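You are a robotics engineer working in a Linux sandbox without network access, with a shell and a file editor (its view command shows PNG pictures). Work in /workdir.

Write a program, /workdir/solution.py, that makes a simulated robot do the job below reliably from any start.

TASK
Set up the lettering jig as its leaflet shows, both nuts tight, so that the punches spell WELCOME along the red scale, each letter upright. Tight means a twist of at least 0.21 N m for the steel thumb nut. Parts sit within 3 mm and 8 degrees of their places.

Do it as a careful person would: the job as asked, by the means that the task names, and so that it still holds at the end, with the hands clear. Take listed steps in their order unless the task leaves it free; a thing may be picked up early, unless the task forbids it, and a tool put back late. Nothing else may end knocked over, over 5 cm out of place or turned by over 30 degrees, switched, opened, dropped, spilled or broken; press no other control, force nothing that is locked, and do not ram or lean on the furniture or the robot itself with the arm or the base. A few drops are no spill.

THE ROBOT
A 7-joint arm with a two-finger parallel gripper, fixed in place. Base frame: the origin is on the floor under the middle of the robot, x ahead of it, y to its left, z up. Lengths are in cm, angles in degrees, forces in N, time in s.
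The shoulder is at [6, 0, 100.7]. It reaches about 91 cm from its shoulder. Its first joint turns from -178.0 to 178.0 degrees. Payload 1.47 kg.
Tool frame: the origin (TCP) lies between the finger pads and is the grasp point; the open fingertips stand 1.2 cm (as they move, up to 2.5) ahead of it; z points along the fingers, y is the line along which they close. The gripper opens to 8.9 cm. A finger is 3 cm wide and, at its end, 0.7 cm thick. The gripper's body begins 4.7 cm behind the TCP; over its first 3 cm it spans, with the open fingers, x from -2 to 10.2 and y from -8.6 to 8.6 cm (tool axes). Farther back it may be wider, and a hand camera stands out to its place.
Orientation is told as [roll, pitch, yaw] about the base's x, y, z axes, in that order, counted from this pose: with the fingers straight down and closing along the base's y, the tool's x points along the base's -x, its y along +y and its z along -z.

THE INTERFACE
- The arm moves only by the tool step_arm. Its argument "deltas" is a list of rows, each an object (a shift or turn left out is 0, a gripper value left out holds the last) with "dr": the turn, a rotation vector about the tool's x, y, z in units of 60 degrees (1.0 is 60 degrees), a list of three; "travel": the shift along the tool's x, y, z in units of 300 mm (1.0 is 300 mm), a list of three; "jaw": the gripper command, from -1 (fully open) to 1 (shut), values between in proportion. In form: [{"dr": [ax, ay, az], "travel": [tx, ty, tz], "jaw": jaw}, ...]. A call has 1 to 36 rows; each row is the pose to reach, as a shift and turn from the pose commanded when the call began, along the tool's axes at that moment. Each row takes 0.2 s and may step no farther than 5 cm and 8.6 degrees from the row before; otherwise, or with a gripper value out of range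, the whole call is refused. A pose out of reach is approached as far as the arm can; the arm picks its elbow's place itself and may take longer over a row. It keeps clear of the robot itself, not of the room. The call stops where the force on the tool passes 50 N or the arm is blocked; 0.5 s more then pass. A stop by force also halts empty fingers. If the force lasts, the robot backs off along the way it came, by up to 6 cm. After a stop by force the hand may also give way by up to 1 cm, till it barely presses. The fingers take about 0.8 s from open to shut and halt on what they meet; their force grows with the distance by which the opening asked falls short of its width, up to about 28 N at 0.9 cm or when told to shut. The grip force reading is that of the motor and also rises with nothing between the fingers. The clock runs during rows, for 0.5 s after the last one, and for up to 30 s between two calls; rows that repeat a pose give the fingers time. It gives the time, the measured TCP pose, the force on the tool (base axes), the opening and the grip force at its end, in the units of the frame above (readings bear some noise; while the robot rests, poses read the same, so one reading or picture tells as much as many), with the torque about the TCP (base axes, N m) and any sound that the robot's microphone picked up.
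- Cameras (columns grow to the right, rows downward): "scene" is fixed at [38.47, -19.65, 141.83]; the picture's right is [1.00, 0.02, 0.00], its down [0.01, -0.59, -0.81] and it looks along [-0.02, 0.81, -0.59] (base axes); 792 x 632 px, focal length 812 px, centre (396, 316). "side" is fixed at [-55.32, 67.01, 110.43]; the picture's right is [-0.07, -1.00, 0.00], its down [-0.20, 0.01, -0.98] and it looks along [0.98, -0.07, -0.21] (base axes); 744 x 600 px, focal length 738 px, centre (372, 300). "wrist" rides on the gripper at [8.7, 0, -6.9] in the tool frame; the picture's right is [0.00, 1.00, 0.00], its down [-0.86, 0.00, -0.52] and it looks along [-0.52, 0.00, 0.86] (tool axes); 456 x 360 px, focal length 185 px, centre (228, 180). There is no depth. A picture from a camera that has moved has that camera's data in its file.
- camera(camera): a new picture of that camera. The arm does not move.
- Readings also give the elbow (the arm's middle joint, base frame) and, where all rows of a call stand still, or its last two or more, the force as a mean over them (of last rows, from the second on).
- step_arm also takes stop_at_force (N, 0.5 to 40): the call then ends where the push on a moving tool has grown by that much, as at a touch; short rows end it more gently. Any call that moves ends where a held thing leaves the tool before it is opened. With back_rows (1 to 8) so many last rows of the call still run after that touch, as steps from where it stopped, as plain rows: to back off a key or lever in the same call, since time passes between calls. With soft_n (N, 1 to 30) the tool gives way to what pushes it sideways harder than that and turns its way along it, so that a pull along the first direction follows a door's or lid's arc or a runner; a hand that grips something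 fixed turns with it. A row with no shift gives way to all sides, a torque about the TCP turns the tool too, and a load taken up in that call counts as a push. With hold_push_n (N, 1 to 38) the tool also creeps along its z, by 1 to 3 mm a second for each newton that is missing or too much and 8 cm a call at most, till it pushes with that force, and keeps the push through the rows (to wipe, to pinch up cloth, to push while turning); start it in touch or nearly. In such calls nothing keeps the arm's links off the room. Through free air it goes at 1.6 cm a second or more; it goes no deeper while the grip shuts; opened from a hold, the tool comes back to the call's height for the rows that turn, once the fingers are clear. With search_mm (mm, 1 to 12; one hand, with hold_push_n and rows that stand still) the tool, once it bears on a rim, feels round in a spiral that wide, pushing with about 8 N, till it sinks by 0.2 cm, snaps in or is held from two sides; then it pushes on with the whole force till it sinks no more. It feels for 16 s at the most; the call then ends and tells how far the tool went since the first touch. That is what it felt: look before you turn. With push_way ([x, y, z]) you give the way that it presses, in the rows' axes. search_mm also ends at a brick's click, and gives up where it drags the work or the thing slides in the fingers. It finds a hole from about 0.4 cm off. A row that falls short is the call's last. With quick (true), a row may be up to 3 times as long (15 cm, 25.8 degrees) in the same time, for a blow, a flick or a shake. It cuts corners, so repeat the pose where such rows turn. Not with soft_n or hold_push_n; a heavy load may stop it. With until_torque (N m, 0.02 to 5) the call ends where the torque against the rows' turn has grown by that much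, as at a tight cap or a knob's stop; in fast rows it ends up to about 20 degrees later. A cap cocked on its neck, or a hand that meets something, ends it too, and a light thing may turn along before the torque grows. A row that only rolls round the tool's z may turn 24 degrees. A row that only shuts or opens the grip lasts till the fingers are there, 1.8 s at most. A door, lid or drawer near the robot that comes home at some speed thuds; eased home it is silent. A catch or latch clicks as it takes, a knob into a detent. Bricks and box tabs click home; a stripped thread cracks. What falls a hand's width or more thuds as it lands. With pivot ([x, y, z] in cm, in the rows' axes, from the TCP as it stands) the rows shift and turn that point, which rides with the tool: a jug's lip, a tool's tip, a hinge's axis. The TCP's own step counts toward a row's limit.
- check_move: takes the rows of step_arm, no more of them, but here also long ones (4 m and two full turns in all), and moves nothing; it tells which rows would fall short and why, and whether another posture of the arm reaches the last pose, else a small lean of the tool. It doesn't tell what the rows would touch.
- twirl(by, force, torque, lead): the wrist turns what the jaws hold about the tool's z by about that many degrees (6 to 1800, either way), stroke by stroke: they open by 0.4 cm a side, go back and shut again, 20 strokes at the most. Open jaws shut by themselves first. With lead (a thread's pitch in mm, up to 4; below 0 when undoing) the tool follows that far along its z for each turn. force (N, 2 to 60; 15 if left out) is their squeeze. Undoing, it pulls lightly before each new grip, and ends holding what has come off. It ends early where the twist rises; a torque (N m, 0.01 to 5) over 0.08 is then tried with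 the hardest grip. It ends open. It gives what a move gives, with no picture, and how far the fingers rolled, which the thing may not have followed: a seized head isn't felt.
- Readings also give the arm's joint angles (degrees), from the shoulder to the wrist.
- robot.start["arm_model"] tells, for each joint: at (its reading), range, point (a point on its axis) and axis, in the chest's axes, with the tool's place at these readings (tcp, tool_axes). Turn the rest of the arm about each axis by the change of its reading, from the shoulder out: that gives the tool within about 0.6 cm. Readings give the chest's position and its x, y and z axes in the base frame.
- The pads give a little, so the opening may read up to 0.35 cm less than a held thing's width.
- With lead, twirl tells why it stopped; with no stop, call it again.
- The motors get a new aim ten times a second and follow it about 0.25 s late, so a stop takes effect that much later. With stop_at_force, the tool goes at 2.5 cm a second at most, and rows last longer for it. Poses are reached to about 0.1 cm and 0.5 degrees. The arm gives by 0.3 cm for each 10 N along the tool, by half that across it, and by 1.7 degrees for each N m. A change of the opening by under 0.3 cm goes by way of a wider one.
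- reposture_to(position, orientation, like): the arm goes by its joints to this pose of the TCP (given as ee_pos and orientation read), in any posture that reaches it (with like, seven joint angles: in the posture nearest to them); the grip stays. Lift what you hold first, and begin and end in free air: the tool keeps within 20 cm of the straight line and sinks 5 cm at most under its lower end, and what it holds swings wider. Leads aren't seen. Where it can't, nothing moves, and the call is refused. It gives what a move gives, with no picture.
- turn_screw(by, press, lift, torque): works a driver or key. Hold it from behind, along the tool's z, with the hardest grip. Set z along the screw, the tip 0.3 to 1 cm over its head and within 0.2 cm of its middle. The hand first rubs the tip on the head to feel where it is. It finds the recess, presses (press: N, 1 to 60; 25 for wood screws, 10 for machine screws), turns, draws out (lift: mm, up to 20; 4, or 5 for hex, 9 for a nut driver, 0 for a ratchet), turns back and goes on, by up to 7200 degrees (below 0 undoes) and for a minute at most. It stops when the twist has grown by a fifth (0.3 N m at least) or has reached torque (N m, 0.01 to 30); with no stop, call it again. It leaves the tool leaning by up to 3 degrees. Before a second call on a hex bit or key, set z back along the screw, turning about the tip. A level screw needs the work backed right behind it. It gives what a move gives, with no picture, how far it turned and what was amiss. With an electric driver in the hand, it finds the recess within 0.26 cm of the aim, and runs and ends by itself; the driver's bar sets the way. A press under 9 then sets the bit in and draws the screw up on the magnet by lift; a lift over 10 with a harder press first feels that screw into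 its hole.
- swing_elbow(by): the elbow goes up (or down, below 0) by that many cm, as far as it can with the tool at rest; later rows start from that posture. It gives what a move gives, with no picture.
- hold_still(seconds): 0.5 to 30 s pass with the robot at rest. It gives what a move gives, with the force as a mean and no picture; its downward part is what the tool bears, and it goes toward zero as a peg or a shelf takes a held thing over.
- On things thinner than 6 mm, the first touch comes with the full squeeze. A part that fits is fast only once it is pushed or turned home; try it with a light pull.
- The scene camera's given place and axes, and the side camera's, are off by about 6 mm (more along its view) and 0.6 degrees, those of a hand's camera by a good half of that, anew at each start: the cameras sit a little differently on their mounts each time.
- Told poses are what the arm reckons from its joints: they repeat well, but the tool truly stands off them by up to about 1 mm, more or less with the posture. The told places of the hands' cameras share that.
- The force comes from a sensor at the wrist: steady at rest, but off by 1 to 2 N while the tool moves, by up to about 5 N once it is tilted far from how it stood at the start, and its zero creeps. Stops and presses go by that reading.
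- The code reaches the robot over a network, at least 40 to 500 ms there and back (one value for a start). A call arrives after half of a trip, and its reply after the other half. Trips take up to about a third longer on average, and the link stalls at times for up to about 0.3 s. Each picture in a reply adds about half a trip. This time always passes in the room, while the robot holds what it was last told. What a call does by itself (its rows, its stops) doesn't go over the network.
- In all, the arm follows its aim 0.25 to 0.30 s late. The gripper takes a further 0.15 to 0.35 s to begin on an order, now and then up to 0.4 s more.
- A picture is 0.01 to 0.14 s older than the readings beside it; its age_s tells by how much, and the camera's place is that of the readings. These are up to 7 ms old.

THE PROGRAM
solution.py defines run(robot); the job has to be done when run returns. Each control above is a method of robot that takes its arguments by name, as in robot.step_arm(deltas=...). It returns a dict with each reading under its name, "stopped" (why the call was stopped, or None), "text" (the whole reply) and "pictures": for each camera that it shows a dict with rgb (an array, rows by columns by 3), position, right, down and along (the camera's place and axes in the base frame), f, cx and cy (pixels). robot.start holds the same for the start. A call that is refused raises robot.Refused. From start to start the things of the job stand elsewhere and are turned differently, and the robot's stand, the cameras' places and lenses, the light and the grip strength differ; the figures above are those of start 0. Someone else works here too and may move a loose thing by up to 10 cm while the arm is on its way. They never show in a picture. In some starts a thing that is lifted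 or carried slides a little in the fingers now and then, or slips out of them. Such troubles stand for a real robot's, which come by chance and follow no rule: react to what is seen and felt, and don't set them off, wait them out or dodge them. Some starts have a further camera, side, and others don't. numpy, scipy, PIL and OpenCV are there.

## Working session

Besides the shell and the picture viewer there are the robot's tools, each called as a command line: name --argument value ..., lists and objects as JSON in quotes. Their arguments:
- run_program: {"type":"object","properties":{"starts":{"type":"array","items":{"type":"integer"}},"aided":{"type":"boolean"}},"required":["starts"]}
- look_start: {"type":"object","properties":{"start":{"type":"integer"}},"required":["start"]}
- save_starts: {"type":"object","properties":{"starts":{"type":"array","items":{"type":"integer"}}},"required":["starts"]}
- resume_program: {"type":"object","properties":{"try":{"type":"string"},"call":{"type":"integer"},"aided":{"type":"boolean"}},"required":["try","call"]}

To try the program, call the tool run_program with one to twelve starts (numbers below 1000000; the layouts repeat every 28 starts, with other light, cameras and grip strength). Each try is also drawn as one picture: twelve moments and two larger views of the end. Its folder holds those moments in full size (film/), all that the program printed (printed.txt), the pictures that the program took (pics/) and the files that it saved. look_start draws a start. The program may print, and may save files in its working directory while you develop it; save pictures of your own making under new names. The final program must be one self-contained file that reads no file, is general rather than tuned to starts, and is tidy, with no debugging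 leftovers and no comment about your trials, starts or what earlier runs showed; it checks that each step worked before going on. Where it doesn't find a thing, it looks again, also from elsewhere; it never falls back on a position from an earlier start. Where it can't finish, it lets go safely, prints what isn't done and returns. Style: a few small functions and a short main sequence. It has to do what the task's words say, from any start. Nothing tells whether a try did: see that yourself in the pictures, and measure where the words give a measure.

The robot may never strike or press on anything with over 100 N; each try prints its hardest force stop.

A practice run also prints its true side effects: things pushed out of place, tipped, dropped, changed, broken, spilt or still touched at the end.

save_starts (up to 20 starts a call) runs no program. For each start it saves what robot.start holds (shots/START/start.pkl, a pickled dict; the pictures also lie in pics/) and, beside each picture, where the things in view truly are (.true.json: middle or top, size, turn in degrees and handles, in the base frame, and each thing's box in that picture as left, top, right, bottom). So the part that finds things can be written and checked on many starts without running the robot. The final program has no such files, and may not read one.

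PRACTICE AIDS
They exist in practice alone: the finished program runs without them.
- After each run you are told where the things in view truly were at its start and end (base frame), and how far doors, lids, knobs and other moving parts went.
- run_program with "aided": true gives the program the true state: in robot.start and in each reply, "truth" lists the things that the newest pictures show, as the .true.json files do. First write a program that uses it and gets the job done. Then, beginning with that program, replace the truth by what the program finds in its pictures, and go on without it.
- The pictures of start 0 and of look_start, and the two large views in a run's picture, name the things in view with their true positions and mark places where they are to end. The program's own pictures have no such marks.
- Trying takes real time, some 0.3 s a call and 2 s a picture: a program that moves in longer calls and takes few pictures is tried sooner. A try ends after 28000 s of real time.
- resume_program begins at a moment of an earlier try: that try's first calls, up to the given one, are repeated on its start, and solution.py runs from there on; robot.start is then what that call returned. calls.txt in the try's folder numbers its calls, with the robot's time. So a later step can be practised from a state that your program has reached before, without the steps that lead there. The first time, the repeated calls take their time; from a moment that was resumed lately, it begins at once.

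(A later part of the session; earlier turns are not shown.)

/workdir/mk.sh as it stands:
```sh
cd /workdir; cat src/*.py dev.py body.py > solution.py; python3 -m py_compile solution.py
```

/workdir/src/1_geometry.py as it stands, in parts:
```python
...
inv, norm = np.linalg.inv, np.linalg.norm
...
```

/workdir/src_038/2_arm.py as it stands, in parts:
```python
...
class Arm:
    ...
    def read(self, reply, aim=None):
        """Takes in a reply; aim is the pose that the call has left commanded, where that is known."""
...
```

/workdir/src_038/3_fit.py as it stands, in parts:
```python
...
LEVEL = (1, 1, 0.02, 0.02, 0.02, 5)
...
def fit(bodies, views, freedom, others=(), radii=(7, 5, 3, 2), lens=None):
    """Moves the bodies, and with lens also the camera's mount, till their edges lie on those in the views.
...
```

```bash
cd /workdir && cat src/3_fit.py src/4_find.py
```

```text
# ---------------------------------------------------------------- fitting shapes to pictures

LEVEL = (1, 1, 0.02, 0.02, 0.02, 5)
UPRIGHT = (1, 1, 1, 0.02, 0.02, 5)
LOOSE = (1, 1, 1, 20, 20, 20)
NEARLY_FIXED = (0.1, 0.1, 0.1, 1, 1, 1)
LENS_PLAY = (0.4, 0.4, 0.6, 0.5, 0.5, 0.5)
WARM_GREY = (0.03, 0.06)


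class View:
    """A picture of the wrist camera with the pose that it was taken from."""

    def __init__(self, picture, arm):
        self.told = make_pose(np.column_stack([picture[k] for k in ("right", "down", "along")]), picture["position"])
        self.told[:3, :3] = Rotation.from_matrix(self.told[:3, :3]).as_matrix()
        self.tool, self.hand, self.arm = self.told @ inv(LENS), hand_solids(arm.gap)[[0, *range(3, 11)]], arm
        self.focal, self.centre = picture["f"], np.array([picture["cx"], picture["cy"]]) - 0.5
        self.image = cv2.GaussianBlur(np.sqrt(picture["rgb"].astype(np.float32) * 255), (0, 0), 0.6)
        chroma = -np.diff(np.log(self.image + 1))
        arm.casts.append(np.median(chroma, axis=(0, 1)))
        chroma += WARM_GREY - np.median(arm.casts, axis=0)
        self.hue, self.strength = bearing(chroma.transpose(2, 0, 1)), norm(chroma, axis=2)
        self.brightness = self.image.mean(2) / np.percentile(self.image.mean(2), 80)
        self.cues = {}

    @property
    def camera(self):
        return self.told @ self.arm.lens_error

    def pixels(self, points):
        local = mapped(inv(self.camera), points)
        return self.focal * local[..., :2] / np.maximum(local[..., 2:], 0.1) + self.centre

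    def colours(self, pixels):
        return cv2.remap(self.image, pixels.astype(np.float32), None, cv2.INTER_CUBIC)

    def cue_at(self, shape, grid):
        if shape not in self.cues:
            self.cues[shape] = shape.cue(self).astype(np.float32)
        return cv2.remap(self.cues[shape], self.pixels(grid).astype(np.float32), None, cv2.INTER_LINEAR)

    def shows(self, points, others=()):
        """Which points lie in the picture and behind neither the hand nor one of the bodies."""
        eye = self.camera[:3, 3]
        seen = (np.abs(self.pixels(points) - self.centre) < self.centre - 4).all(1)
        seen &= ~hidden(points, eye, self.tool, self.hand, 0.06)
        for body in others:
            seen &= ~hidden(points, eye, body.pose, body.shape.solids)
        return seen


def visible_edges(view, body, others):
    """The points and tangents, in the body's frame, of the edges that the view shows clearly."""
    eye = mapped(inv(body.pose), view.camera[:3, 3])
    edges = body.shape.edges_from(eye)
    rays = eye - edges[:, :3]
    widths = np.einsum("nfi,ni->nf", edges[:, 6:].reshape(-1, 2, 3), rays) * view.focal / (rays ** 2).sum(1)[:, None]
    edges = edges[(widths.max(1) > 0) & ((widths.min(1) <= 0) | (widths.min(1) > 3))]
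    edges = edges[view.shows(mapped(body.pose, edges[:, :3]), [b for b in others if b is not body])]
    return edges[:, :3], edges[:, 3:6]


def match_edges(view, pose, points, tangents, radius):
    """For each edge sample: the picture's normal, where along it the nearest edge lies, and its strength."""
    at = view.pixels(mapped(pose, points))
    along = view.pixels(mapped(pose, points + 0.01 * tangents)) - at
    along /= norm(along, axis=1, keepdims=True) + 1e-9
    across = along[:, ::-1] * (-1, 1)
    steps = np.arange(-radius - 1, radius + 1.01, 0.5)
    strips = [view.colours((at + k * along)[:, None] + steps[:, None] * across[:, None]) for k in (-1, 0, 1)]
    profile = sum(strips) / 3
    slope = norm(profile[:, 2:] - profile[:, :-2], axis=2) - 0.5 * norm(strips[2] - strips[0], axis=2)[:, 1:-1]
    left, middle, right = slope[:, :-2], slope[:, 1:-1], slope[:, 2:]
    peaks = np.maximum(middle, 0) * (middle > left) * (middle >= right)
    best = np.arange(len(at)), np.argmax(peaks * np.exp(-(steps[2:-2] / radius) ** 2), axis=1)
    fine = 0.25 * (left - right)[best] / np.minimum((left - 2 * middle + right)[best], -1e-6)
    return across, (across * at).sum(1) + steps[2:-2][best[1]] + np.clip(fine, -0.25, 0.25), peaks[best]


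def edge_misfit(view, pose, points, across, found):
    """The misfit in pixels, and its slopes by a shift and turn of the body and of the camera."""
    relative = inv(view.camera) @ pose
    local = mapped(relative, points)
    flat = local[:, :2] / local[:, 2:]
    pull = view.focal / local[:, 2:] * np.column_stack([across, -(across * flat).sum(1)])
    on_body = pull @ relative[:3, :3]
    misfit = (across * (view.focal * flat + view.centre)).sum(1) - found
    return (misfit, np.hstack([on_body, np.radians(np.cross(points, on_body))]),
            -np.hstack([pull, np.radians(np.cross(local, pull))]))


def fit(bodies, views, freedom, others=(), radii=(7, 5, 3, 2), lens=None):
    """Moves the bodies, and with lens also the camera's mount, till their edges lie on those in the views.

    freedom and lens tell how far each shift and turn is expected to be off. The result is, for each body,
    the share of its visible edges that the pictures confirm.
    """
    arm = views[0].arm
    starts = [body.pose for body in bodies] + [arm.lens_error]
    spread = np.concatenate([np.broadcast_to(freedom, (len(bodies), 6)).ravel(), lens or np.full(6, 1e-6)])
    change = np.zeros((len(starts), 6))
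    for radius in radii:
        matches = []
        for (k, body), view in itertools.product(enumerate(bodies), views):
            points, tangents = visible_edges(view, body, others)
            if len(points):
                matches.append((k, view, points, *match_edges(view, body.pose, points, tangents, radius)))
        for _ in range(3):
            normal, gradient = np.diag(spread ** -2.0), change.ravel() / spread ** 2
            confirmed = np.zeros((len(bodies), 2))
            for k, view, points, across, found, strength in matches:
                misfit, by_body, by_lens = edge_misfit(view, bodies[k].pose, points, across, found)
                slopes = np.zeros((len(points), len(spread)))
                slopes[:, 6 * k:6 * k + 6], slopes[:, -6:] = by_body, by_lens
                weight = np.clip(strength / 20 - 0.15, 0, 1) / (1 + (4 * misfit / radius) ** 2)
                normal += slopes.T @ (weight[:, None] * slopes)
                gradient += slopes.T @ (weight * misfit)
                confirmed[k] += (np.clip(strength / 6 - 0.4, 0, 1) * (np.abs(misfit) < 0.9)).sum(), len(points)
            change -= np.linalg.solve(normal, gradient).reshape(-1, 6)
            poses = [start @ shift(*c[:3]) @ turn(*c[3:]) for start, c in zip(starts, change)]
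            for body, pose in zip(bodies, poses):
                body.pose = pose
            if lens:
                arm.lens_error = poses[-1]
    return confirmed[:, 0] / np.maximum(confirmed[:, 1], 25 * min(len(views), 3))


# ---------------------------------------------------------------- finding things

def stencil(half_x, half_y, yaw, step):
    """A filter that weighs a turned patch against the rim round it."""
    rim = np.clip(0.4 * half_y, 0.7, 2)
    reach = np.hypot(half_x, half_y) + rim
    outside = (np.abs(mapped(turn(z=-yaw), level_grid(reach, reach, step))[..., :2]) - (half_x, half_y)).max(2)
    patch, border = outside <= 0, (outside > 0.3 * rim) & (outside <= rim)
    return patch / patch.sum() - border / border.sum()


def mean_cue(shape, views, grid, others):
    """What the views that show a grid of points say of the shape's cue there."""
    total, weights, coarse = 0, 0.3, grid[2::5, 2::5]
    nearest = min(view.camera[2, 3] for view in views) - grid[0, 0, 2]
    for view in views:
        weight = np.minimum(1, 1.3 * nearest / norm(coarse - view.camera[:3, 3], axis=2)) ** 3
        weight *= view.shows(coarse.reshape(-1, 3), others).reshape(weight.shape)
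        weight = cv2.resize(weight, grid.shape[1::-1])
        total, weights = total + weight * view.cue_at(shape, grid), weights + weight
    return total / weights


def proposals(shape, views, area, others):
    """The likeliest level poses of the shape's mark; the area is a pose on the bench and two half sizes."""
    frame, *half = area
    step = np.clip(shape.mark[4] / 3, 0.15, 0.6)
    peaks = []
    for height in shape.heights:
        grid = mapped(frame @ shift(z=height), level_grid(*half, step))
        plan = mean_cue(shape, views, grid, others)
        for yaw in [0] if shape.round else range(0, 180, 5 if shape.mark[3] > 3 else 20):
            response = cv2.filter2D(plan, -1, stencil(*shape.mark[3:], yaw, step))
            best = (response > max(0.08, 0.2 * response.max())) & (response == cv2.dilate(response, np.ones((9, 9))))
            peaks += [(score, yaw, place) for score, place in zip(response[best], grid[best])]
    poses, count = [], 20 if shape in RINGS else 8 if shape.letter else 4
    for _, yaw, place in sorted(peaks, key=lambda peak: -peak[0]):
        if len(poses) < count and all(norm(place - pose[:3, 3]) > 2 for pose in poses):
            poses.append(level_pose(place, heading(frame) + yaw))
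    return poses


def tint(body, views, others):
    """How well the body's mark shows its cue."""
    others, values = [other for other in others if other is not body], []
    for view in views:
        patch = mapped(body.pose, body.shape.mark_from(mapped(inv(body.pose), view.camera[:3, 3])))
        if len(patch):
            values.extend(view.cue_at(body.shape, patch[None])[0][view.shows(patch, others)])
    return sum(values) / max(len(values), 40)


@functools.cache
def label(letter):
    """The look of a punch's head: the letter over a line."""
    glyph = np.zeros((200, 200), np.uint8)
    cv2.putText(glyph, letter, (30, 160), cv2.FONT_HERSHEY_SIMPLEX, 5, 255, 18)
    x, y, width, height = cv2.boundingRect(glyph)
    half = min(round(9 * width / height), 11)
    sample = np.ones((27, 25), np.float32)
    sample[3:21, 12 - half:13 + half] -= cv2.resize(glyph[y:y + height, x:x + width], (2 * half + 1, 18),
                                                    interpolation=cv2.INTER_AREA) / 255
    sample[24:26, 4:21] = 0
    return cv2.GaussianBlur(sample, (0, 0), 1.3)


def read_letter(punch, views, others):
    """How well the punch's head shows its letter, underlined and upright, for each quarter turn of its frame."""
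    middle, scores = mapped(punch.pose, [(0, 0, 3.6)]), []
    for view in views:
        ray = view.camera[:3, 3] - middle[0]
        if ray @ punch.pose[:3, 2] > 0.5 * norm(ray) and view.shows(middle, [b for b in others if b is not punch])[0]:
            grid = mapped(punch.pose @ shift(z=3.6), level_grid(0.64, 0.64, 0.04)[::-1])
            head = view.colours(view.pixels(grid)).mean(2)
            scores.append([cv2.matchTemplate(np.rot90(head, -quarter).copy(), label(punch.shape.letter),
                                             cv2.TM_CCOEFF_NORMED).max() for quarter in range(4)])
    return np.mean(scores, axis=0) if scores else np.zeros(4)


def rating(body, views, freedom, others, radii=(5, 3, 2)):
    """Fits the body, and tells how well the views bear out its edges and its colour.

    A punch needs either a band that differs from its shank, or a legible letter.
    """
    share = fit([body], views, freedom, others, radii)[0]
    colour = tint(body, views, others)
    if body.shape.letter:
        colour -= tint(Body(body.shape, body.pose @ shift(z=-3.4)), views, others)
        colour = max(0, colour, 2.5 * read_letter(body, views, others).max() - 1.25)
    return share * min(1, 2 * colour)


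def could_rest(body, others):
    """Whether the body neither sinks into the others nor floats over them; a punch may stand in a slot."""
    points = mapped(body.pose, body.shape.points)
    slotted = (BAR, BOARD) if body.shape.letter and tilt(body.pose) < 30 else ()
    sunk = sinkage(points, [other for other in others if other.shape not in slotted])
    return not others or (np.percentile(sunk, 90) < 0.35 and sinkage(points, others).max() > -1.4)


def best_of(bodies, views, freedom, others):
    """Of several guesses at one thing, the rating and the body that the views bear out best."""
    place = bodies[0].place
    views = sorted(views, key=lambda view: norm(view.camera[:3, 3] - place) + 99 * (not view.shows(place[None])[0]))[:4]
    near = [other for other in others if inside(place, other, 3 + 2 * bodies[0].shape.half.max())]
    bodies = sorted(bodies, key=lambda body: -rating(body, views, freedom, near, (6,)) * (1 + could_rest(body, near)))
    return max(((rating(body, views, freedom, near) * could_rest(body, near), body) for body in bodies[:4]),
               key=lambda pair: pair[0])


def nut_on_rim(wheel, views):
    """The thumb nut that stands on its rim there, with its boss on the side where that glints."""
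    poses = [level_pose(wheel.place, heading(wheel.pose) + spin) @ turn(x=-90) @ shift(z=-0.17) for spin in (0, 180)]
    return Body(NUT, max(poses, key=lambda pose: tint(Body(BOSS, pose), views, [wheel])))


def side_up(nut, views, others):
    """The pose of a lying thumb nut, which is upside down if its boss shows on top."""
    upturned = nut.pose @ turn(x=180 * (tilt(nut.pose) < 90))
    shows_boss = fit([Body(BOSS, upturned)], views, NEARLY_FIXED, others, (3, 2))[0] > 0.4
    return upturned @ turn(x=180 * (not shows_boss))


def find(shapes, views, area, others=(), freedom=LOOSE, wanted=1):
    """The things of these shapes in the area that aren't among the others: ratings and bodies, the best first."""
    marks = [[(mark, shift(*shape.mark[:3])) for mark in proposals(shape, views, area, others)] for shape in shapes]
    found = []
    for mark, seat in filter(None, itertools.chain(*itertools.zip_longest(*marks))):
        if sum(score > 0.65 for score, _ in found) < wanted:
            guesses = [Body(shape, mark @ stance @ inv(seat)) for shape in shapes for stance in shape.stances]
            score, body = best_of(guesses, views, freedom, others)
            rivals = [pair for pair in found if inside(body.place, pair[1], 1)]
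            if score > max([0.3, *(pair[0] for pair in rivals)]):
                found = [pair for pair in found if pair not in rivals] + [(score, body)]
    found.sort(key=lambda pair: -pair[0])
    return [(score, nut_on_rim(body, views) if body.shape is STANDING_NUT else body) for score, body in found]
```

```bash
cd /workdir && cat src/5_plan.py src/6_place.py
```

```text
# ---------------------------------------------------------------- planning

Grip = collections.namedtuple("Grip", "cost pose tool width opening direct")
Delivery = collections.namedtuple("Delivery", "cost goal drop")
LET_GO = 1.0
HIGHEST_DROP = {NUT: 0.45, BAR: 0.9}


def route(start, end):
    """Tool poses in small steps from start to end, with the wrist turning the way that its range allows."""
    places = np.array([start[:3, 3], end[:3, 3]])
    yaws = np.array([bearing(pose[:3, 3] - SHOULDER) + wrist_turn(pose) for pose in (start, end)])
    leans = [inv(level_pose(place, yaw)) @ pose for place, yaw, pose in zip(places, yaws, (start, end))]
    angle = np.hypot(yaws[1] - yaws[0], norm(turn_of(inv(leans[0]) @ leans[1])))
    shares = np.linspace(0, 1, int(max(norm(places[1] - places[0]) / 2.5, angle / 7)) + 2)
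    return [level_pose((1 - s, s) @ places, (1 - s, s) @ yaws) @ blend(*leans, s) for s in shares]


def strain(tool, shape):
    """How awkward a tool pose is for the arm, which also has to lift the shape from there."""
    lean, lifted = 180 - tilt(tool), shift(z=2 * shape.half[2] + 4) @ tool
    if lean > 55 or abs(tool[2, 1]) > 0.57 or not (within_reach(tool) and within_reach(lifted)):
        return np.inf
    return lean / 60 + 2 * abs(tool[2, 1]) + 0.3 * (wrist_turn(tool) / 150) ** 2 + 0.4 * (wrist_bend(tool) < 10)


def way_out(tool):
    """The way up that leads the open fingers along what is between them."""
    way = UP - tool[2, 1] * tool[:3, 1]
    return way / norm(way)


def drawn_back(tool, distance):
    return shift(*distance * way_out(tool)) @ tool


def clearance(tool, gaps, obstacles, margin):
    """How far the hand has to be drawn back to go from one gap to the other clear of the obstacles."""
    points = mapped(tool, np.vstack([hand_points(round(gap, 1)) for gap in gaps]))
    return max(0, sinkage(points, obstacles, margin, way_out(tool)).max() - margin)


def bite(shape, hold, width):
    """How much of a full grip the pads have on a shape at this pose in the tool frame."""
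    height, tip, reach = 2 * shape.half[2], tip_length(width), max(0, shape.half[0] - 2)
    along = np.clip(mapped(inv(hold), tip * UP)[0], -reach, reach)
    x, _, z = mapped(hold @ shift(x=along), np.outer(np.linspace(-0.5, 0.5, 101), height * UP)).T
    return min(1, np.mean((np.abs(x) < 1.45) & (z < tip)) * height / min(height, 1.15))


@functools.cache
def handles(shape):
    """Ways to hold a shape: the cost, the tool pose in its frame, the width, and the room for the nearer finger.

    A hand that stands to one side of a ring draws it out of a tight corner as it shuts.
    """
    width, height = 2 * shape.half[1:]
    middle = (height / 2 - np.clip(height - 0.25, 0.4, 1.3)) * UP
    spins, tip = range(0, 360, 90) if shape.letter else [0], tip_length(width)
    leans, rooms = np.arange(-45, 46, 7.5 if shape.round else 15), ((0.7, 0), (0.3, 0.8))
    ways = [(abs(lean) / 90 + abs(offset) / 4 + cost,
             hand_pose(middle, spin, lean) @ shift(offset, 0, -tip), width, room)
            for spin, lean, offset, (room, cost) in itertools.product(spins, leans, (0, -0.8, 0.8), rooms)]
    if shape.letter:
        ways += [(4, hand_pose(along * UP, spin, lean) @ shift(z=0.45 - tip), width, room) for spin, lean, along, room
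                 in itertools.product(spins, (-90, -70, 70, 90), (0, -2, 2), (0.7, 0.3))]
    if shape.round:
        ways += [(cost + (-3 if shape is NUT else 4), turn(x=90) @ shift(z=0.5 - tip), height, room)
                 for room, cost in ((1.2, -0.2), *rooms)]
        ways += [(0.5 + abs(lean) / 90 + abs(offset) / 4 + abs(side) / 4 + cost,
                  hand_pose(middle, 0, lean) @ shift(offset, side, -tip), width, room) for lean, offset, side, (room, cost)
                 in itertools.product(leans[4:9], (0, -0.8, 0.8), (-2.3, -1.2, 1.2, 2.3), rooms)]
    if shape is NUT:
        ways += [(5 + cost, turn(x=180) @ hand_pose(middle, 0, lean) @ shift(offset, 0, -tip), width, room)
                 for lean, offset, (room, cost) in itertools.product((-45, 45), (0, -0.8, 0.8), rooms)]
    if shape in (PLATE, BAR):
        ways += [(abs(along) / 2 + cost, shift(x=along) @ hand_pose(middle, 0) @ shift(z=-tip), width, room)
                 for along, (room, cost) in itertools.product((-7, -5, -3, 3, 5, 7), rooms)]
    if shape is BAR:
        ways.append((3, hand_pose(0.35 * UP, 90, 45) @ shift(1.5, 0, -2.5), 2.74, 0.28))
    return ways


def delivery(load, width, goals, obstacles, highest=None):
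    """The goal that the hand serves best with its load, and from how high it has to let go; or None."""
    options = [Delivery(strain(goal @ inv(load.pose), load.shape), goal, 0) for goal in goals]
    for cost, goal, _ in sorted(options, key=lambda option: option.cost)[:6]:
        if cost < np.inf:
            drop = clearance(goal @ inv(load.pose), (width, width + LET_GO), obstacles, 0.15)
            if drop < (highest or HIGHEST_DROP.get(load.shape, 2)):
                return Delivery(cost + drop / 3, goal, drop)
    return None


def gripped(shape, pose, tool):
    """The load that a thing becomes when the fingers have shut on it and centred it."""
    hold = inv(tool) @ pose
    return Body(shape, shift(y=-hold[1, 3]) @ hold)


def best_grip(body, goals, obstacles, failures, slack=0.0):
    """The best grip on the body, or None; a direct grip can take it to one of the goals at once.

    With slack, the hand may brush against what is beside it.
    """
    shape, options, best = body.shape, [], None
    for frame, (cost, handle, width, room) in itertools.product(shape.turns, handles(shape)):
        tool = body.pose @ frame @ handle
        cost += strain(tool, shape) + sum(norm(tool[:3, 3] - failed[:3, 3]) < 3
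                                          and abs(tool[:3, 1] @ failed[:3, 1]) > 0.85 for failed in failures)
        options.append((cost, body.pose @ frame, tool, width, room))
    for cost, pose, tool, width, room in sorted(options, key=lambda option: option[0]):
        if cost >= (best.cost if best else np.inf):
            break
        opening = width + 2 * (room + abs((inv(tool) @ pose)[1, 3]))
        gaps = np.linspace(width, opening, 2 + int((opening - width) / 2.5))
        tool = drawn_back(tool, max(0, clearance(tool, gaps, obstacles, 0.54 * min(room, 0.7) - slack) - 0.1))
        load = gripped(shape, pose, tool)
        share = bite(shape, load.pose, width)
        if share > 0.3:
            plan = delivery(load, width, goals, obstacles) if width == 2 * shape.half[1] else None
            cost += 2 * (1 - share) + (plan.cost if plan else 2.5 * bool(goals))
            if not best or cost < best.cost:
                best = Grip(cost, pose, tool, width, opening, bool(plan))
    return best


def rested(shape, pose, supports):
    """The pose raised or lowered to lie on the supports, or None if it would not stay so."""
    points = mapped(pose, shape.points)
    foot = points[points[:, 2] < points[:, 2].min() + 0.25]
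    foot[:, 2] = foot[:, 2].min()
    depths = sinkage(foot, supports)
    carried = cv2.convexHull(foot[depths > depths.max() - 0.05, :2].astype(np.float32))
    stays = cv2.pointPolygonTest(carried, pose[:2, 3].tolist(), True) > 0.4 * shape.half[1]
    return shift(z=depths.max()) @ pose if stays else None


def settled(body, supports):
    """The pose of a measured body, made level where it lies flat."""
    pose = max((body.pose @ frame for frame in body.shape.turns), key=lambda pose: pose[2, 2])
    level = level_pose(body.place, heading(pose))
    rest = rested(body.shape, level, [Body(ANVIL_BED, b.pose) if b.shape is ANVIL else b for b in supports])
    if rest is not None and apart(body.shape, pose, rest) < 0.4:
        return rest
    return level if tilt(pose) < (3 if body.shape.letter else 0.8) else pose


# ---------------------------------------------------------------- the workplace

ROUND_ABOUT = ((90, -5), (0, 35), (-90, -5))


class Workplace:
    """The arm and what it knows of the things on the bench.

    The mounted parts have their poses in the anvil's frame, and the load has its pose in the tool frame.
    """

    def __init__(self, robot):
        self.arm, self.scene = Arm(robot), robot.start["pictures"]["scene"]
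        self.furniture, self.loose, self.mounted, self.failures = [], [], [], []
        self.anvil = self.board = self.home = self.load = self.source = None
        self.level = SHOULDER[2] - 26.5

    def jig(self):
        return [self.anvil, *(Body(part.shape, self.anvil.pose @ part.pose) for part in self.mounted)]

    def seats(self, part):
        return [self.anvil.pose @ part.pose @ frame for frame in part.shape.turns]

    def things(self, *but):
        every = (*self.furniture, self.board, *self.jig(), *self.loose)
        return [body for body in every if body and body not in but]

    def rings(self):
        """The small round things to look for; once the spacers are mounted, these are only nuts."""
        return RINGS[1:] if STACK[2] in self.mounted else RINGS

    def area(self, middle, half_x, half_y):
        yaw = heading((self.board or self.anvil).pose) if self.anvil else 0
        return level_pose((*middle[:2], self.level), yaw), half_x, half_y

    def headroom(self, tool, gap=None):
        """How far the tool has to rise to pass well over everything with its load, while it opens to the gap."""
        gaps = np.linspace(self.arm.gap, self.arm.gap if gap is None else gap, 3).round(1)
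        points = np.vstack([hand_points(gap) for gap in set(gaps)])
        if self.load:
            points = np.vstack([points, mapped(self.load.pose, self.load.shape.points)])
        points = mapped(tool, points)
        return max(0, sinkage(points, self.things(), 1.2).max(), self.level + 4 - points[:, 2].min())

    def pass_over(self, target, gap=None):
        poses = route(self.arm.aim, target)
        lifts = np.pad([self.headroom(pose, gap) for pose in poses], 2)
        poses = [shift(z=lifts[k:k + 5].max()) @ pose for k, pose in enumerate(poses)]
        return self.arm.move(*poses[:1] * 2, *poses[1:], *[shift(z=lifts[-3]) @ target] * 3, gap=gap)

    def travel(self, target, gap=None):
        """Goes over whatever stands in the way, to the target or as low over it as is safe.

        An arm that has wound itself up is first straightened out in free air.
        """
        if self.pass_over(target, gap) and self.arm.joints[5] > -45:
            return
        if "force" in (self.arm.stopped or ""):
            raise Trouble("the hand met something on its way")
        way = bearing(self.arm.tool[:3, 3] - SHOULDER)
        free = level_pose((*SHOULDER[:2], self.level), way) @ hand_pose((48, 0, 32), 0, 20)
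        self.pass_over(free)
        if self.arm.tool[2, 3] > self.level + 22:
            self.arm.read(self.arm.robot.swing_elbow(by=25))
            self.arm.repose(free)
        if not self.pass_over(target, gap):
            raise Trouble(f"the arm stopped on its way: {self.arm.stopped}")

    def look_at(self, target, distance, angles=ROUND_ABOUT):
        """Views of the target for each side and lean of the hand, from as near as there is room."""
        views = []
        for side, lean in sorted(angles, reverse=bool(wrist_turn(self.arm.aim) > 0)):
            poses = (viewpoint(target, d, side, lean) for d in range(distance, distance + 30, 2))
            pose = next((pose for pose in poses if self.headroom(pose) == 0), None)
            if pose is not None:
                self.travel(pose)
                views.append(self.arm.look())
        if not views:
            raise Trouble("there is no room to look")
        return views

    def glance(self, target):
        """A view of the target from high over the bench."""
        self.arm.repose(viewpoint(target, 45, 0, 22))
        return self.arm.look()

    def find_anvil(self):
        """Looks over the bench, first where the scene camera points, till it has measured the anvil."""
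        eye, way = np.array(self.scene["position"]), np.array(self.scene["along"])
        middle = bearing(eye + way * (self.level - eye[2]) / way[2] - SHOULDER)
        for swing in (0, 40, -40, 80, -80):
            targets = [mapped(level_pose((*SHOULDER[:2], self.level), middle + swing + side), (68, 0, 0))
                       for side in (-12, 12)]
            views = [self.glance(target) for target in targets]
            for _, self.anvil in find([ANVIL], views, self.area(np.mean(targets, axis=0), 55, 55), (), UPRIGHT)[:1]:
                views.append(self.glance(self.anvil.place))
                if self.calibrate(views) and self.calibrate(views + self.look_at(self.anvil.place, 28)):
                    return
        raise Trouble("the anvil is not to be seen")

    def calibrate(self, views):
        """Fits the anvil and the camera's place on the hand together; tells whether the views bear them out."""
        self.arm.lens_error, results = np.eye(4), [(0.6, None, np.eye(4))]
        found = find([ANVIL], views, self.area(self.anvil.place, 30, 30), (), UPRIGHT, wanted=2)
        guesses = [self.anvil, *(guess for _, guess in found)]
        nudges = np.vstack([np.zeros(3), np.eye(3), -np.eye(3)]) * (1.5, 0.6, 0.6)
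        for guess, (along, *offset), radii in itertools.product(guesses, nudges, ((12, 9, 7, 5, 3, 2), (6, 4, 3, 2))):
            anvil, self.arm.lens_error = Body(ANVIL, guess.pose @ shift(x=along)), shift(*offset)
            share = fit([anvil], views, UPRIGHT, [anvil], radii, lens=LENS_PLAY)[0]
            results.append((share * min(1, 2 * tint(anvil, views, ())), anvil, self.arm.lens_error))
        _, self.anvil, self.arm.lens_error = max(results, key=lambda result: result[0])
        if self.anvil:
            self.furnish()
        return bool(self.anvil)

    def find_board(self):
        """Looks for the board on either side of the anvil, which it faces the same way as."""
        for side in (1, -1):
            middles = [mapped(self.anvil.pose, (side * u, -3, 0)) for u in (25, 42)]
            views = [view for middle in middles for view in self.look_at(middle, 38, [(0, 22)])]
            board = Body(BOARD, level_pose((*middles[1][:2], self.level + BOARD.half[2]), heading(self.anvil.pose)))
            if self.refind(board, views) > 0.35 and tint(board, views, ()) > 0.3:
                return board
        raise Trouble("the punch board is not to be seen")

    def furnish(self):
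        """Notes the bench, and the room that the leaflet takes up behind the anvil."""
        self.level = self.anvil.place[2] - ANVIL.half[2]
        foot = level_pose((*self.anvil.place[:2], self.level), heading(self.anvil.pose))
        self.furniture = [Body(BENCH, foot), Body(LEDGE, foot), Body(LEAFLET, foot @ LEAFLET_SEAT)]

    def rack(self):
        return [Body(SPARE_PUNCH, self.board.pose @ shift(u, RACK_LINE, 4)) for u in RACK_SLOTS]

    def sweep(self, variant=0):
        """Close views of the bench round the anvil and the board; each variant looks from other places."""
        du, dv = 5 * np.sin(2.1 * variant), 3 * np.sin(1.3 * variant)
        views = self.look_at(mapped(self.anvil.pose, (du, dv, 0)), 23)
        for u, v, side, lean in ((-12, -9, 0, 35), (-10, 10, -50, 0), (2, 11, 0, 15),
                                 (14, 10, 50, 0), (15, -9, 30, 35), (2, -9, -30, 25)):
            views += self.look_at(mapped(self.board.pose, (u + du, v + dv, 0)), 22, [(side + 6 * du, lean)])
        return views

    def survey(self):
        """Finds everything, and measures by the anvil and the board how the camera sits on the hand."""
        self.find_anvil()
        self.board = self.find_board()
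        self.loose = self.rack()
        views, both = self.sweep(), [self.anvil, self.board]
        self.refind(self.board, views)
        if fit(both, views, UPRIGHT, both, (7, 5, 3, 2, 2), lens=LENS_PLAY).min() < 0.45:
            raise Trouble("the anvil and the board could not be measured")
        self.furnish()
        self.take_stock(views)
        rise = shift(z=self.feel_rise())
        for body in both + self.loose:
            body.pose = rise @ body.pose
        fit(both, views, LEVEL, both, (5, 3, 2, 2), lens=LENS_PLAY)
        self.furnish()
        self.home = self.anvil.pose

    def feel_rise(self):
        """By how much the bench is higher than it looks, felt with the shut fingers on a free spot."""
        for goal, *_ in self.free_spots(SPACER):
            tool = hand_pose(goal[:3, 3] + (tip_length(0) - SPACER.half[2]) * UP, bearing(goal[:3, 3] - SHOULDER))
            if within_reach(tool) and clearance(tool, [0], self.things(), 1.5) < 0.1:
                self.travel(tool, 0)
                if not self.arm.feel(shift(z=1) @ tool, force=3, pace=0.5):
                    if self.arm.feel(shift(z=-1) @ tool, force=3, pace=0.12):
                        return (self.arm.tool - tool)[2, 3]
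                break
        raise Trouble("the bench could not be felt")

    def take_stock(self, views):
        """Notes which punches stand in the rack, and where the other parts lie that are still to be mounted."""
        self.loose = self.rack()
        for spare in self.loose:
            others = self.things(spare)
            score, punch = max(((tint(punch, views, others), punch) for punch in
                                (Body(shape, spare.pose) for shape in PUNCHES.values())), key=lambda pair: pair[0])
            if score > 0.25 and best_of([punch], views, NEARLY_FIXED, others)[0] > 0.25:
                spare.shape = punch.shape
        due = [part for part in PARTS if part not in self.mounted]
        for part in due if due and due[0] in WORD else due[:1]:
            seated = Body(due[0].shape, self.anvil.pose @ part.pose)
            if best_of([seated], views, NEARLY_FIXED, self.things())[0] > 0.5:
                self.loose.insert(0, seated)
        area = self.area(mapped(self.board.pose, (-10, 1, 0)), 45, 18)
        for shapes in ([PLATE], [BAR], self.rings(), *([shape] for shape in PUNCHES.values())):
            missing = sum(part.shape in shapes for part in due) - sum(body.shape in shapes for body in self.loose)
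            if missing > 0:
                found = find(shapes, views, area, self.things(), wanted=missing)
                self.loose += [body for k, (score, body) in enumerate(found) if k < missing or score > 0.5]

    def refit_anvil(self, views):
        """Corrects the anvil's pose by a little; a single view counts only where it shows a clear shift."""
        anvil = Body(ANVIL, self.anvil.pose)
        load = [Body(self.load.shape, self.arm.tool @ self.load.pose)] if self.load else []
        if fit([anvil], views, LEVEL, self.things(self.anvil) + load, (5, 3, 2))[0] < 0.3:
            raise Trouble("the anvil is not where it was")
        if len(views) > 1 or apart(ANVIL, anvil.pose, self.anvil.pose) > 0.25:
            self.anvil.pose = level_pose((*anvil.place[:2], self.anvil.place[2]), heading(anvil.pose))

    def refind(self, body, views):
        """Finds the anvil or the board anew, where it may have been moved; tells how well it fits."""
        found, rated = find([body.shape], views, self.area(body.place, 40, 30), (), UPRIGHT), []
        for rough, spin, step in itertools.product((body, *(rough for _, rough in found)), (0, -2, 2), (0, -0.7, 0.7)):
            yaw = heading(rough.pose) + spin + 180 * (rough.pose[:3, 0] @ body.pose[:3, 0] < 0)
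            guess = Body(body.shape, level_pose((*rough.place[:2], body.place[2]), yaw) @ shift(y=step))
            rated.append((fit([guess], views, LEVEL, (), (5, 3, 2))[0] - 0.04 * (norm(guess.place - body.place) > 0.5), guess))
        score, best = max(rated, key=lambda pair: pair[0])
        body.pose = level_pose((*best.place[:2], body.place[2]), heading(best.pose))
        return score

    def look_again(self, variant):
        """Looks under the hand and all over the bench, and notes everything anew."""
        views = self.look_at(np.array([*self.arm.tool[:2, 3], self.level + 1]), 20) + self.sweep(variant)
        for body in (self.anvil, self.board):
            self.refind(body, views)
        self.refit_anvil(views)
        self.take_stock(views)

    def inspect(self, body):
        """Measures a loose thing from near by, or one like it next to its place; tells whether there is any."""
        for _ in range(3):
            views, others = self.look_at(body.place, 15 + round(0.4 * body.shape.half.max())), self.things(body)
            if inside(body.place, self.anvil, 5):
                self.refit_anvil(views)
            seen = Body(body.shape, body.pose)
            rated = [(rating(seen, views, LOOSE, others) + 0.1, seen)]
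            if rated[0][0] < 0.7:
                shapes = self.rings() if body.shape.round else [body.shape]
                rated += find(shapes, views, self.area(body.place, 12, 12), others)
            score, seen = max(rated, key=lambda pair: pair[0])
            if score < 0.45:
                break
            moved = norm(seen.place - body.place)
            body.shape, body.pose = seen.shape, settled(seen, others)
            if moved < 2:
                if body.shape.letter:
                    body.pose = body.pose @ turn(z=90 * np.argmax(read_letter(body, views, others) + (0.03, 0, 0, 0)))
                if body.shape is NUT and abs(body.pose[2, 2]) > 0.5:
                    body.pose = side_up(body, views, others)
                return True
        self.loose.remove(body)
        return False

    def locate(self, shape):
        """A loose thing of this shape, freshly measured; those that the fingers have missed come last."""
        def misses(body):
            return sum(inside(tool[:3, 3], body, 3) for tool in self.failures)

        for body in sorted((body for body in self.loose if body.shape is shape), key=misses):
            if self.inspect(body) and body.shape is shape:
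                return body
        raise Trouble(f"no {shape.name} is to be seen")

    def measure_load(self, view):
        """Measures how the load sits in the fingers, which leave it free to slide and to swing.

        A nut that is held by its faces shows too little for that.
        """
        shape, held = self.load.shape, self.load.pose
        closing = np.abs(held[1, :3])
        if shape is NUT and closing[2] > 0.9:
            return
        freedom = [*0.2 - 0.15 * closing, *0.3 + closing]
        rated = []
        for x, z, swing in itertools.product((0, -0.5, 0.5, -1, 1), (0, 0.5, 1, -0.5), (0, -5, 5)):
            if not rated or rated[0][0] < 0.75:
                body = Body(shape, view.tool @ shift(x, 0, z + 1.5) @ turn(y=swing) @ shift(z=-1.5) @ held)
                rated.append((fit([body], [view], freedom, (), (4, 3, 2))[0] - 0.2 * bool(rated), body))
        self.load.pose = inv(view.tool) @ max(rated, key=lambda pair: pair[0])[1].pose

    def free_spots(self, shape):
        """Places where a part can be put down, as lists of poses that it may have there; the best first.

        It is to stand upright, or else to lie on its side; a nut may also be left leaning so that it falls upright.
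        """
        frames = [self.board.pose @ shift(u, v, 0) for u in range(-46, 20, 2) for v in range(-11, 2, 2)]
        frames.sort(key=lambda frame: norm(frame[:3, 3] - self.arm.tool[:3, 3]))
        turns = [turn(z=spin) for spin in range(0, 360, 90)] if shape.letter else shape.turns
        stances = [(0, 0), *itertools.product((60, 90) if shape is NUT else (90,), (0, 50, -50, 100, -100, 140, -140))]
        for (lean, way), room, frame in itertools.product(stances, (2.5, 1.2), frames):
            if lean:
                if (inv(self.board.pose) @ frame)[1, 3] < -8:
                    continue
                frame = level_pose(frame[:3, 3], bearing(SHOULDER - frame[:3, 3]) + way) @ turn(y=90)
            pose = rested(shape, frame, [self.board, *self.furniture])
            if (pose is not None and radius(pose[:3, 3]) < 68
                    and sinkage(mapped(pose, shape.points), self.loose + self.jig(), room).max() < 0):
                yield [pose @ turn(y=lean - tilt(pose)) @ frame for frame in turns]
```

```bash
cd /workdir && cat src/7_job.py; awk 'length>125{print FILENAME": "FNR": "length}' src/*.py
```

```text
# ---------------------------------------------------------------- handling

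def close_on(work, tool, width, opening):
    """Feels down to the tool pose and shuts the fingers on something of that width."""
    arm = work.arm
    work.failures.append(tool)
    arm.feel(drawn_back(tool, 2.5), tool, force=4, pace=0.35)
    if norm((arm.tool - tool)[:3, 3]) > 0.7:
        raise Trouble("the fingers met something on their way down")
    arm.set_gap(0)
    if abs(arm.gap - width) > 0.3:
        arm.set_gap(opening)
        raise Trouble("the fingers did not get hold")
    work.failures.pop()


def take(work, body, grip):
    arm = work.arm
    work.travel(drawn_back(grip.tool, 2.5), grip.opening)
    view, seen, others = arm.look(), Body(body.shape, grip.pose), work.things(body)
    in_sight = len(visible_edges(view, seen, others)[0]) > 0.7 * len(visible_edges(view, seen, ())[0])
    tumbled = body.shape is NUT and tilt(body.pose) > 60
    if in_sight and not tumbled and rating(seen, [view], NEARLY_FIXED, others, (4, 2)) < 0.2:
        raise Trouble(f"the {body.shape.name} is no longer where it was")
    close_on(work, grip.tool, grip.width, grip.opening)
    work.load, work.source = gripped(body.shape, grip.pose, arm.tool), grip.pose
    work.loose.remove(body)
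    if arm.feel(shift(z=2.5) @ arm.aim, force=18, pace=0.5):
        let_go(work, body.pose)
        raise Trouble(f"the {body.shape.name} is caught")


def let_go(work, pose):
    """Opens the fingers, and expects the load at this pose."""
    work.arm.set_gap(work.arm.gap + LET_GO)
    work.loose.insert(0, Body(work.load.shape, pose))
    work.load = None


def hover(work, goal):
    """Carries the load over its goal and measures it in the fingers; gives the view."""
    work.travel(goal @ inv(work.load.pose))
    view = work.arm.look()
    work.measure_load(view)
    return view


def lower(work, tool, drop):
    """Lowers the load till the tool is that drop over its pose, feeling for the hole where it is held up.

    It tells whether the load got there, or else is caught on the studs so that it can't be drawn off.
    """
    arm, top = work.arm, work.arm.aim[2, 3]

    def straight(z):
        return make_pose(tool[:3, :3], (*arm.aim[:2, 3], z))

    def height():
        return arm.tool[2, 3] - tool[2, 3] - drop

    for _ in range(5):
        arm.feel(straight(arm.aim[2, 3]), straight(tool[2, 3] + drop - (drop < 0.2)), force=4)
        held_up = height()
        if held_up < 0.55:
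            return True
        arm.search(4 if work.load.shape.letter else 2.5)
        if height() > held_up - 0.15:
            arm.wiggle()
        if height() > held_up - 0.15:
            break
    return arm.feel(straight(top), force=12, pace=0.5)


def insert(work, part):
    """Sets the load on the studs or into its slot; it is set aside if it doesn't go on, or is a nut that has slid."""
    arm, load, first_hold = work.arm, work.load, work.load.pose
    plan = delivery(load, arm.gap, work.seats(part), work.things())
    for nudge in np.array([0, 0.3, -0.3]) / max(1, load.shape.half[0]) if plan else ():
        work.refit_anvil([hover(work, plan.goal)])
        if load.shape is NUT and apart(NUT, load.pose, first_hold) > 0.4:
            break
        plan = delivery(load, arm.gap, work.seats(part), work.things()) or plan
        tool = plan.goal @ inv(load.pose)
        tool = shift(*nudge * np.cross(tool[:3, 1], UP) - OVERREACH * work.home[:3, 1]) @ tool
        work.travel(tool)
        if lower(work, tool, plan.drop):
            return let_go(work, plan.goal)
    set_aside(work)


def set_aside(work):
    """Puts the load down on a free spot, where it can be gripped anew, or else where it was taken from."""
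    arm, load = work.arm, work.load
    plans = (delivery(load, arm.gap, goals, work.things(), 0.4 if load.shape.letter else highest)
             for highest in (0.4, 1.5) for goals in work.free_spots(load.shape))
    plan = next(filter(None, plans), Delivery(0, work.source, 0))
    hover(work, plan.goal)
    work.travel(plan.goal @ inv(load.pose))
    arm.feel(shift(z=-1) @ plan.goal @ inv(load.pose), force=4)
    let_go(work, plan.goal)
    arm.move(drawn_back(arm.aim, 3), pace=1)


def free_hand(work):
    """Puts down whatever is still in the fingers."""
    if work.load:
        work.arm.set_gap(0)
        if work.arm.gap > 0.8:
            set_aside(work)
    work.load = None


def clear_round(work, body):
    """Sets aside a part that leaves the fingers no room at the body, or else works the body out of its corner."""
    for other in sorted(work.loose, key=lambda other: norm(other.place - body.place)):
        if (other is not body and other.shape is not SPARE_PUNCH and inside(body.place, other, 14)
                and best_grip(body, [], work.things(body, other), [])):
            if not work.inspect(other):
                return
            grip = best_grip(other, [], work.things(other), work.failures)
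            if grip:
                take(work, other, grip)
                return set_aside(work)
    grip = best_grip(body, [], work.things(body), work.failures, slack=0.45)
    if not grip:
        raise Trouble(f"the fingers have no room at the {body.shape.name}")
    take(work, body, grip)
    set_aside(work)


# ---------------------------------------------------------------- the steps of the job

UPRIGHT_REACH = 70.4
ATTEMPTS = 10


def draw_near(work):
    """Pulls the anvil nearer by its studs, till the upright hand reaches both."""
    arm = work.arm
    for _ in range(12):
        stud = max(mapped(work.anvil.pose, [(u, 0, 2.8) for u in STUDS]), key=radius)
        if radius(stud) <= UPRIGHT_REACH:
            return
        upright = hand_pose(stud + tip_length(0.8) * UP, bearing(stud - SHOULDER))
        tool = min((tipped(upright, stud, angle) for angle in range(0, 55, 5)), key=lambda pose: strain(pose, NUT))
        work.travel(tool, 2.6)
        close_on(work, tool, 0.8, 2.6)
        pull = min(1.35 * (radius(stud) - UPRIGHT_REACH) + 0.8, 6)
        arm.feel(shift(*-pull * work.home[:3, 1]) @ arm.aim, force=35, pace=0.5)
        arm.set_gap(2.6)
        work.refind(work.anvil, work.look_at(work.anvil.place, 23))
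    raise Trouble("the anvil does not come nearer")


def install(work, part):
    """Handles a part till it is seen at its seat."""
    for _ in range(9):
        body = work.locate(part.shape)
        goals = work.seats(part)
        if min(apart(part.shape, body.pose, goal) for goal in goals) < 0.65:
            work.loose.remove(body)
            return work.mounted.append(part)
        grip = best_grip(body, goals, work.things(body), work.failures)
        if not grip:
            clear_round(work, body)
            continue
        take(work, body, grip)
        insert(work, part) if grip.direct else set_aside(work)
    raise Trouble(f"the {part.shape.name} does not get to its seat")


def over_stud(work, stud, height, gap):
    """The upright hand with its fingertips round a stud, at that height in the anvil's frame."""
    place = mapped(work.anvil.pose, (stud, 0, height + tip_length(gap)))
    return hand_pose(place, bearing(place - SHOULDER))


def nut_height(work, stud):
    """How high the nut sits on a stud, felt with a fingertip on each side."""
    tool = over_stud(work, stud, NUT_HOME + NUT.half[2], 1.8)
    work.travel(tool, 1.8)
    if not work.arm.feel(shift(z=-0.6) @ tool, force=3, pace=0.15):
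        raise Trouble("there is no thumb nut on the stud")
    return NUT_HOME + (work.arm.tool - tool)[2, 3]


def tighten(work, stud):
    """Runs a nut down its stud till it takes the torque, and checks that it bears on the bar."""
    arm = work.arm
    work.refit_anvil(work.look_at(mapped(work.anvil.pose, (stud, 0, NUT_HOME)), 15))
    tool = over_stud(work, stud, nut_height(work, stud) - 0.2, 2.7)
    work.travel(tool, 4.2)
    arm.feel(tool, force=4)
    if norm((arm.tool - tool)[:3, 3]) > 0.4:
        raise Trouble("the fingers do not get round the thumb nut")
    for _ in range(6):
        arm.read(arm.robot.twirl(by=720, force=15, torque=0.33, lead=1.25))
        if arm.stopped:
            break
    if "torque" not in (arm.stopped or "") or nut_height(work, stud) > NUT_HOME + 0.52:
        raise Trouble("the thumb nut is not tight")


def put_back(work):
    """Pushes the anvil back, end by end, till it stands about where it was found."""
    arm = work.arm
    for _ in range(12):
        off = inv(work.home) @ work.anvil.pose
        if norm(off[:3, 3]) < 2.5 and abs(heading(off)) < 15:
            return
        spot = min(((u, -5.1, -0.1) for u in (-7.5, 7.5)), key=lambda spot: mapped(off, spot)[1])
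        start, way = mapped(work.anvil.pose, spot), mapped(work.home, spot) - mapped(work.anvil.pose, spot)
        tool = tipped(hand_pose(start + tip_length(0) * UP, heading(work.anvil.pose)), start, 28)
        before = shift(*-1.2 * work.anvil.pose[:3, 1]) @ tool
        work.travel(before, 0)
        if not arm.feel(before, force=4, pace=0.35):
            arm.feel(tool, shift(*way * min(1, 5 / norm(way))) @ tool, force=35, pace=0.4)
            arm.move(shift(*-1.2 * work.anvil.pose[:3, 1]) @ arm.aim)
        work.refind(work.anvil, work.look_at(work.anvil.place, 25))
    raise Trouble("the anvil does not go back to its place")


def persist(work, step):
    """Does a step; after trouble it frees the hand, looks the bench over and tries again. Tells whether it is done."""
    for attempt in range(ATTEMPTS):
        try:
            if attempt and work.home is not None:
                free_hand(work)
                work.look_again(attempt)
            step()
            return True
        except (Trouble, work.arm.robot.Refused) as trouble:
            print(f"Trouble: {trouble}.")
    return False


def withdraw(work):
    """Leaves the anvil in its place, and the hand empty and well over the bench."""
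    free_hand(work)
    if work.home is not None:
        put_back(work)
        work.travel(viewpoint(work.anvil.place, 35, 0, 22))


def run(robot):
    work = Workplace(robot)
    steps = [("find the parts", work.survey), ("bring the anvil within reach", functools.partial(draw_near, work))]
    steps += [(f"set the {part.shape.name}", functools.partial(install, work, part)) for part in STACK + NUTS]
    steps += [("tighten a thumb nut", functools.partial(tighten, work, u)) for u in (*STUDS, STUDS[0])]
    steps += [(f"set the {part.shape.name}", functools.partial(install, work, part)) for part in WORD]
    while steps and persist(work, steps[0][1]):
        steps.pop(0)
    if not persist(work, functools.partial(withdraw, work)):
        steps.append(("put the anvil back and withdraw the hand", None))
    print("Not done: " + "; ".join(name for name, _ in steps) if steps else "The jig is set up.")
src/6_place.py: 212: 127
```

```bash
cd /workdir && python3 - <<'E'
import re
p='src/6_place.py'; s=open(p).read()
old='''            rated.append((fit([guess], views, LEVEL, (), (5, 3, 2))[0] - 0.04 * (norm(guess.place - body.place) > 0.5), guess))
'''
new='''            share = fit([guess], views, LEVEL, (), (5, 3, 2))[0]
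            rated.append((share - 0.04 * (norm(guess.place - body.place) > 0.5), guess))
'''
assert old in s
open(p,'w').write(s.replace(old,new))
E
awk 'length>122{print FILENAME": "FNR": "length}' src/*.py; rm -rf src_039; cp -r src src_039; sh mk.sh; cat tr.sh; ls runs | tail -15
```

```text
src/2_arm.py: 78: 124
src/5_plan.py: 73: 123
# tr.sh run from to
grep -v "refind punch\|  anvil\|== inst" runs/$1/trace.txt | awk -F'[][]' -v a=$2 -v b=$3 '$2>=a && $2<=b' | sed 's/stopped in row [0-9]*: //; s/it sank and bears again, or is held from two sides;/sank/; s/ratings //; s/  */ /g; s/\[ /[/g; s/-0\. /0 /g; s/-0\.\]/0]/g; s/ cpu [0-9]*//' | cut -c1-${4:-150}
036_start106
036_start91
037_start106
037_start84
037_start91
038_start200
038_start201
038_start202
038_start203
038_start204
038_start205
038_start206
038_start207
038_start208
038_start209
```

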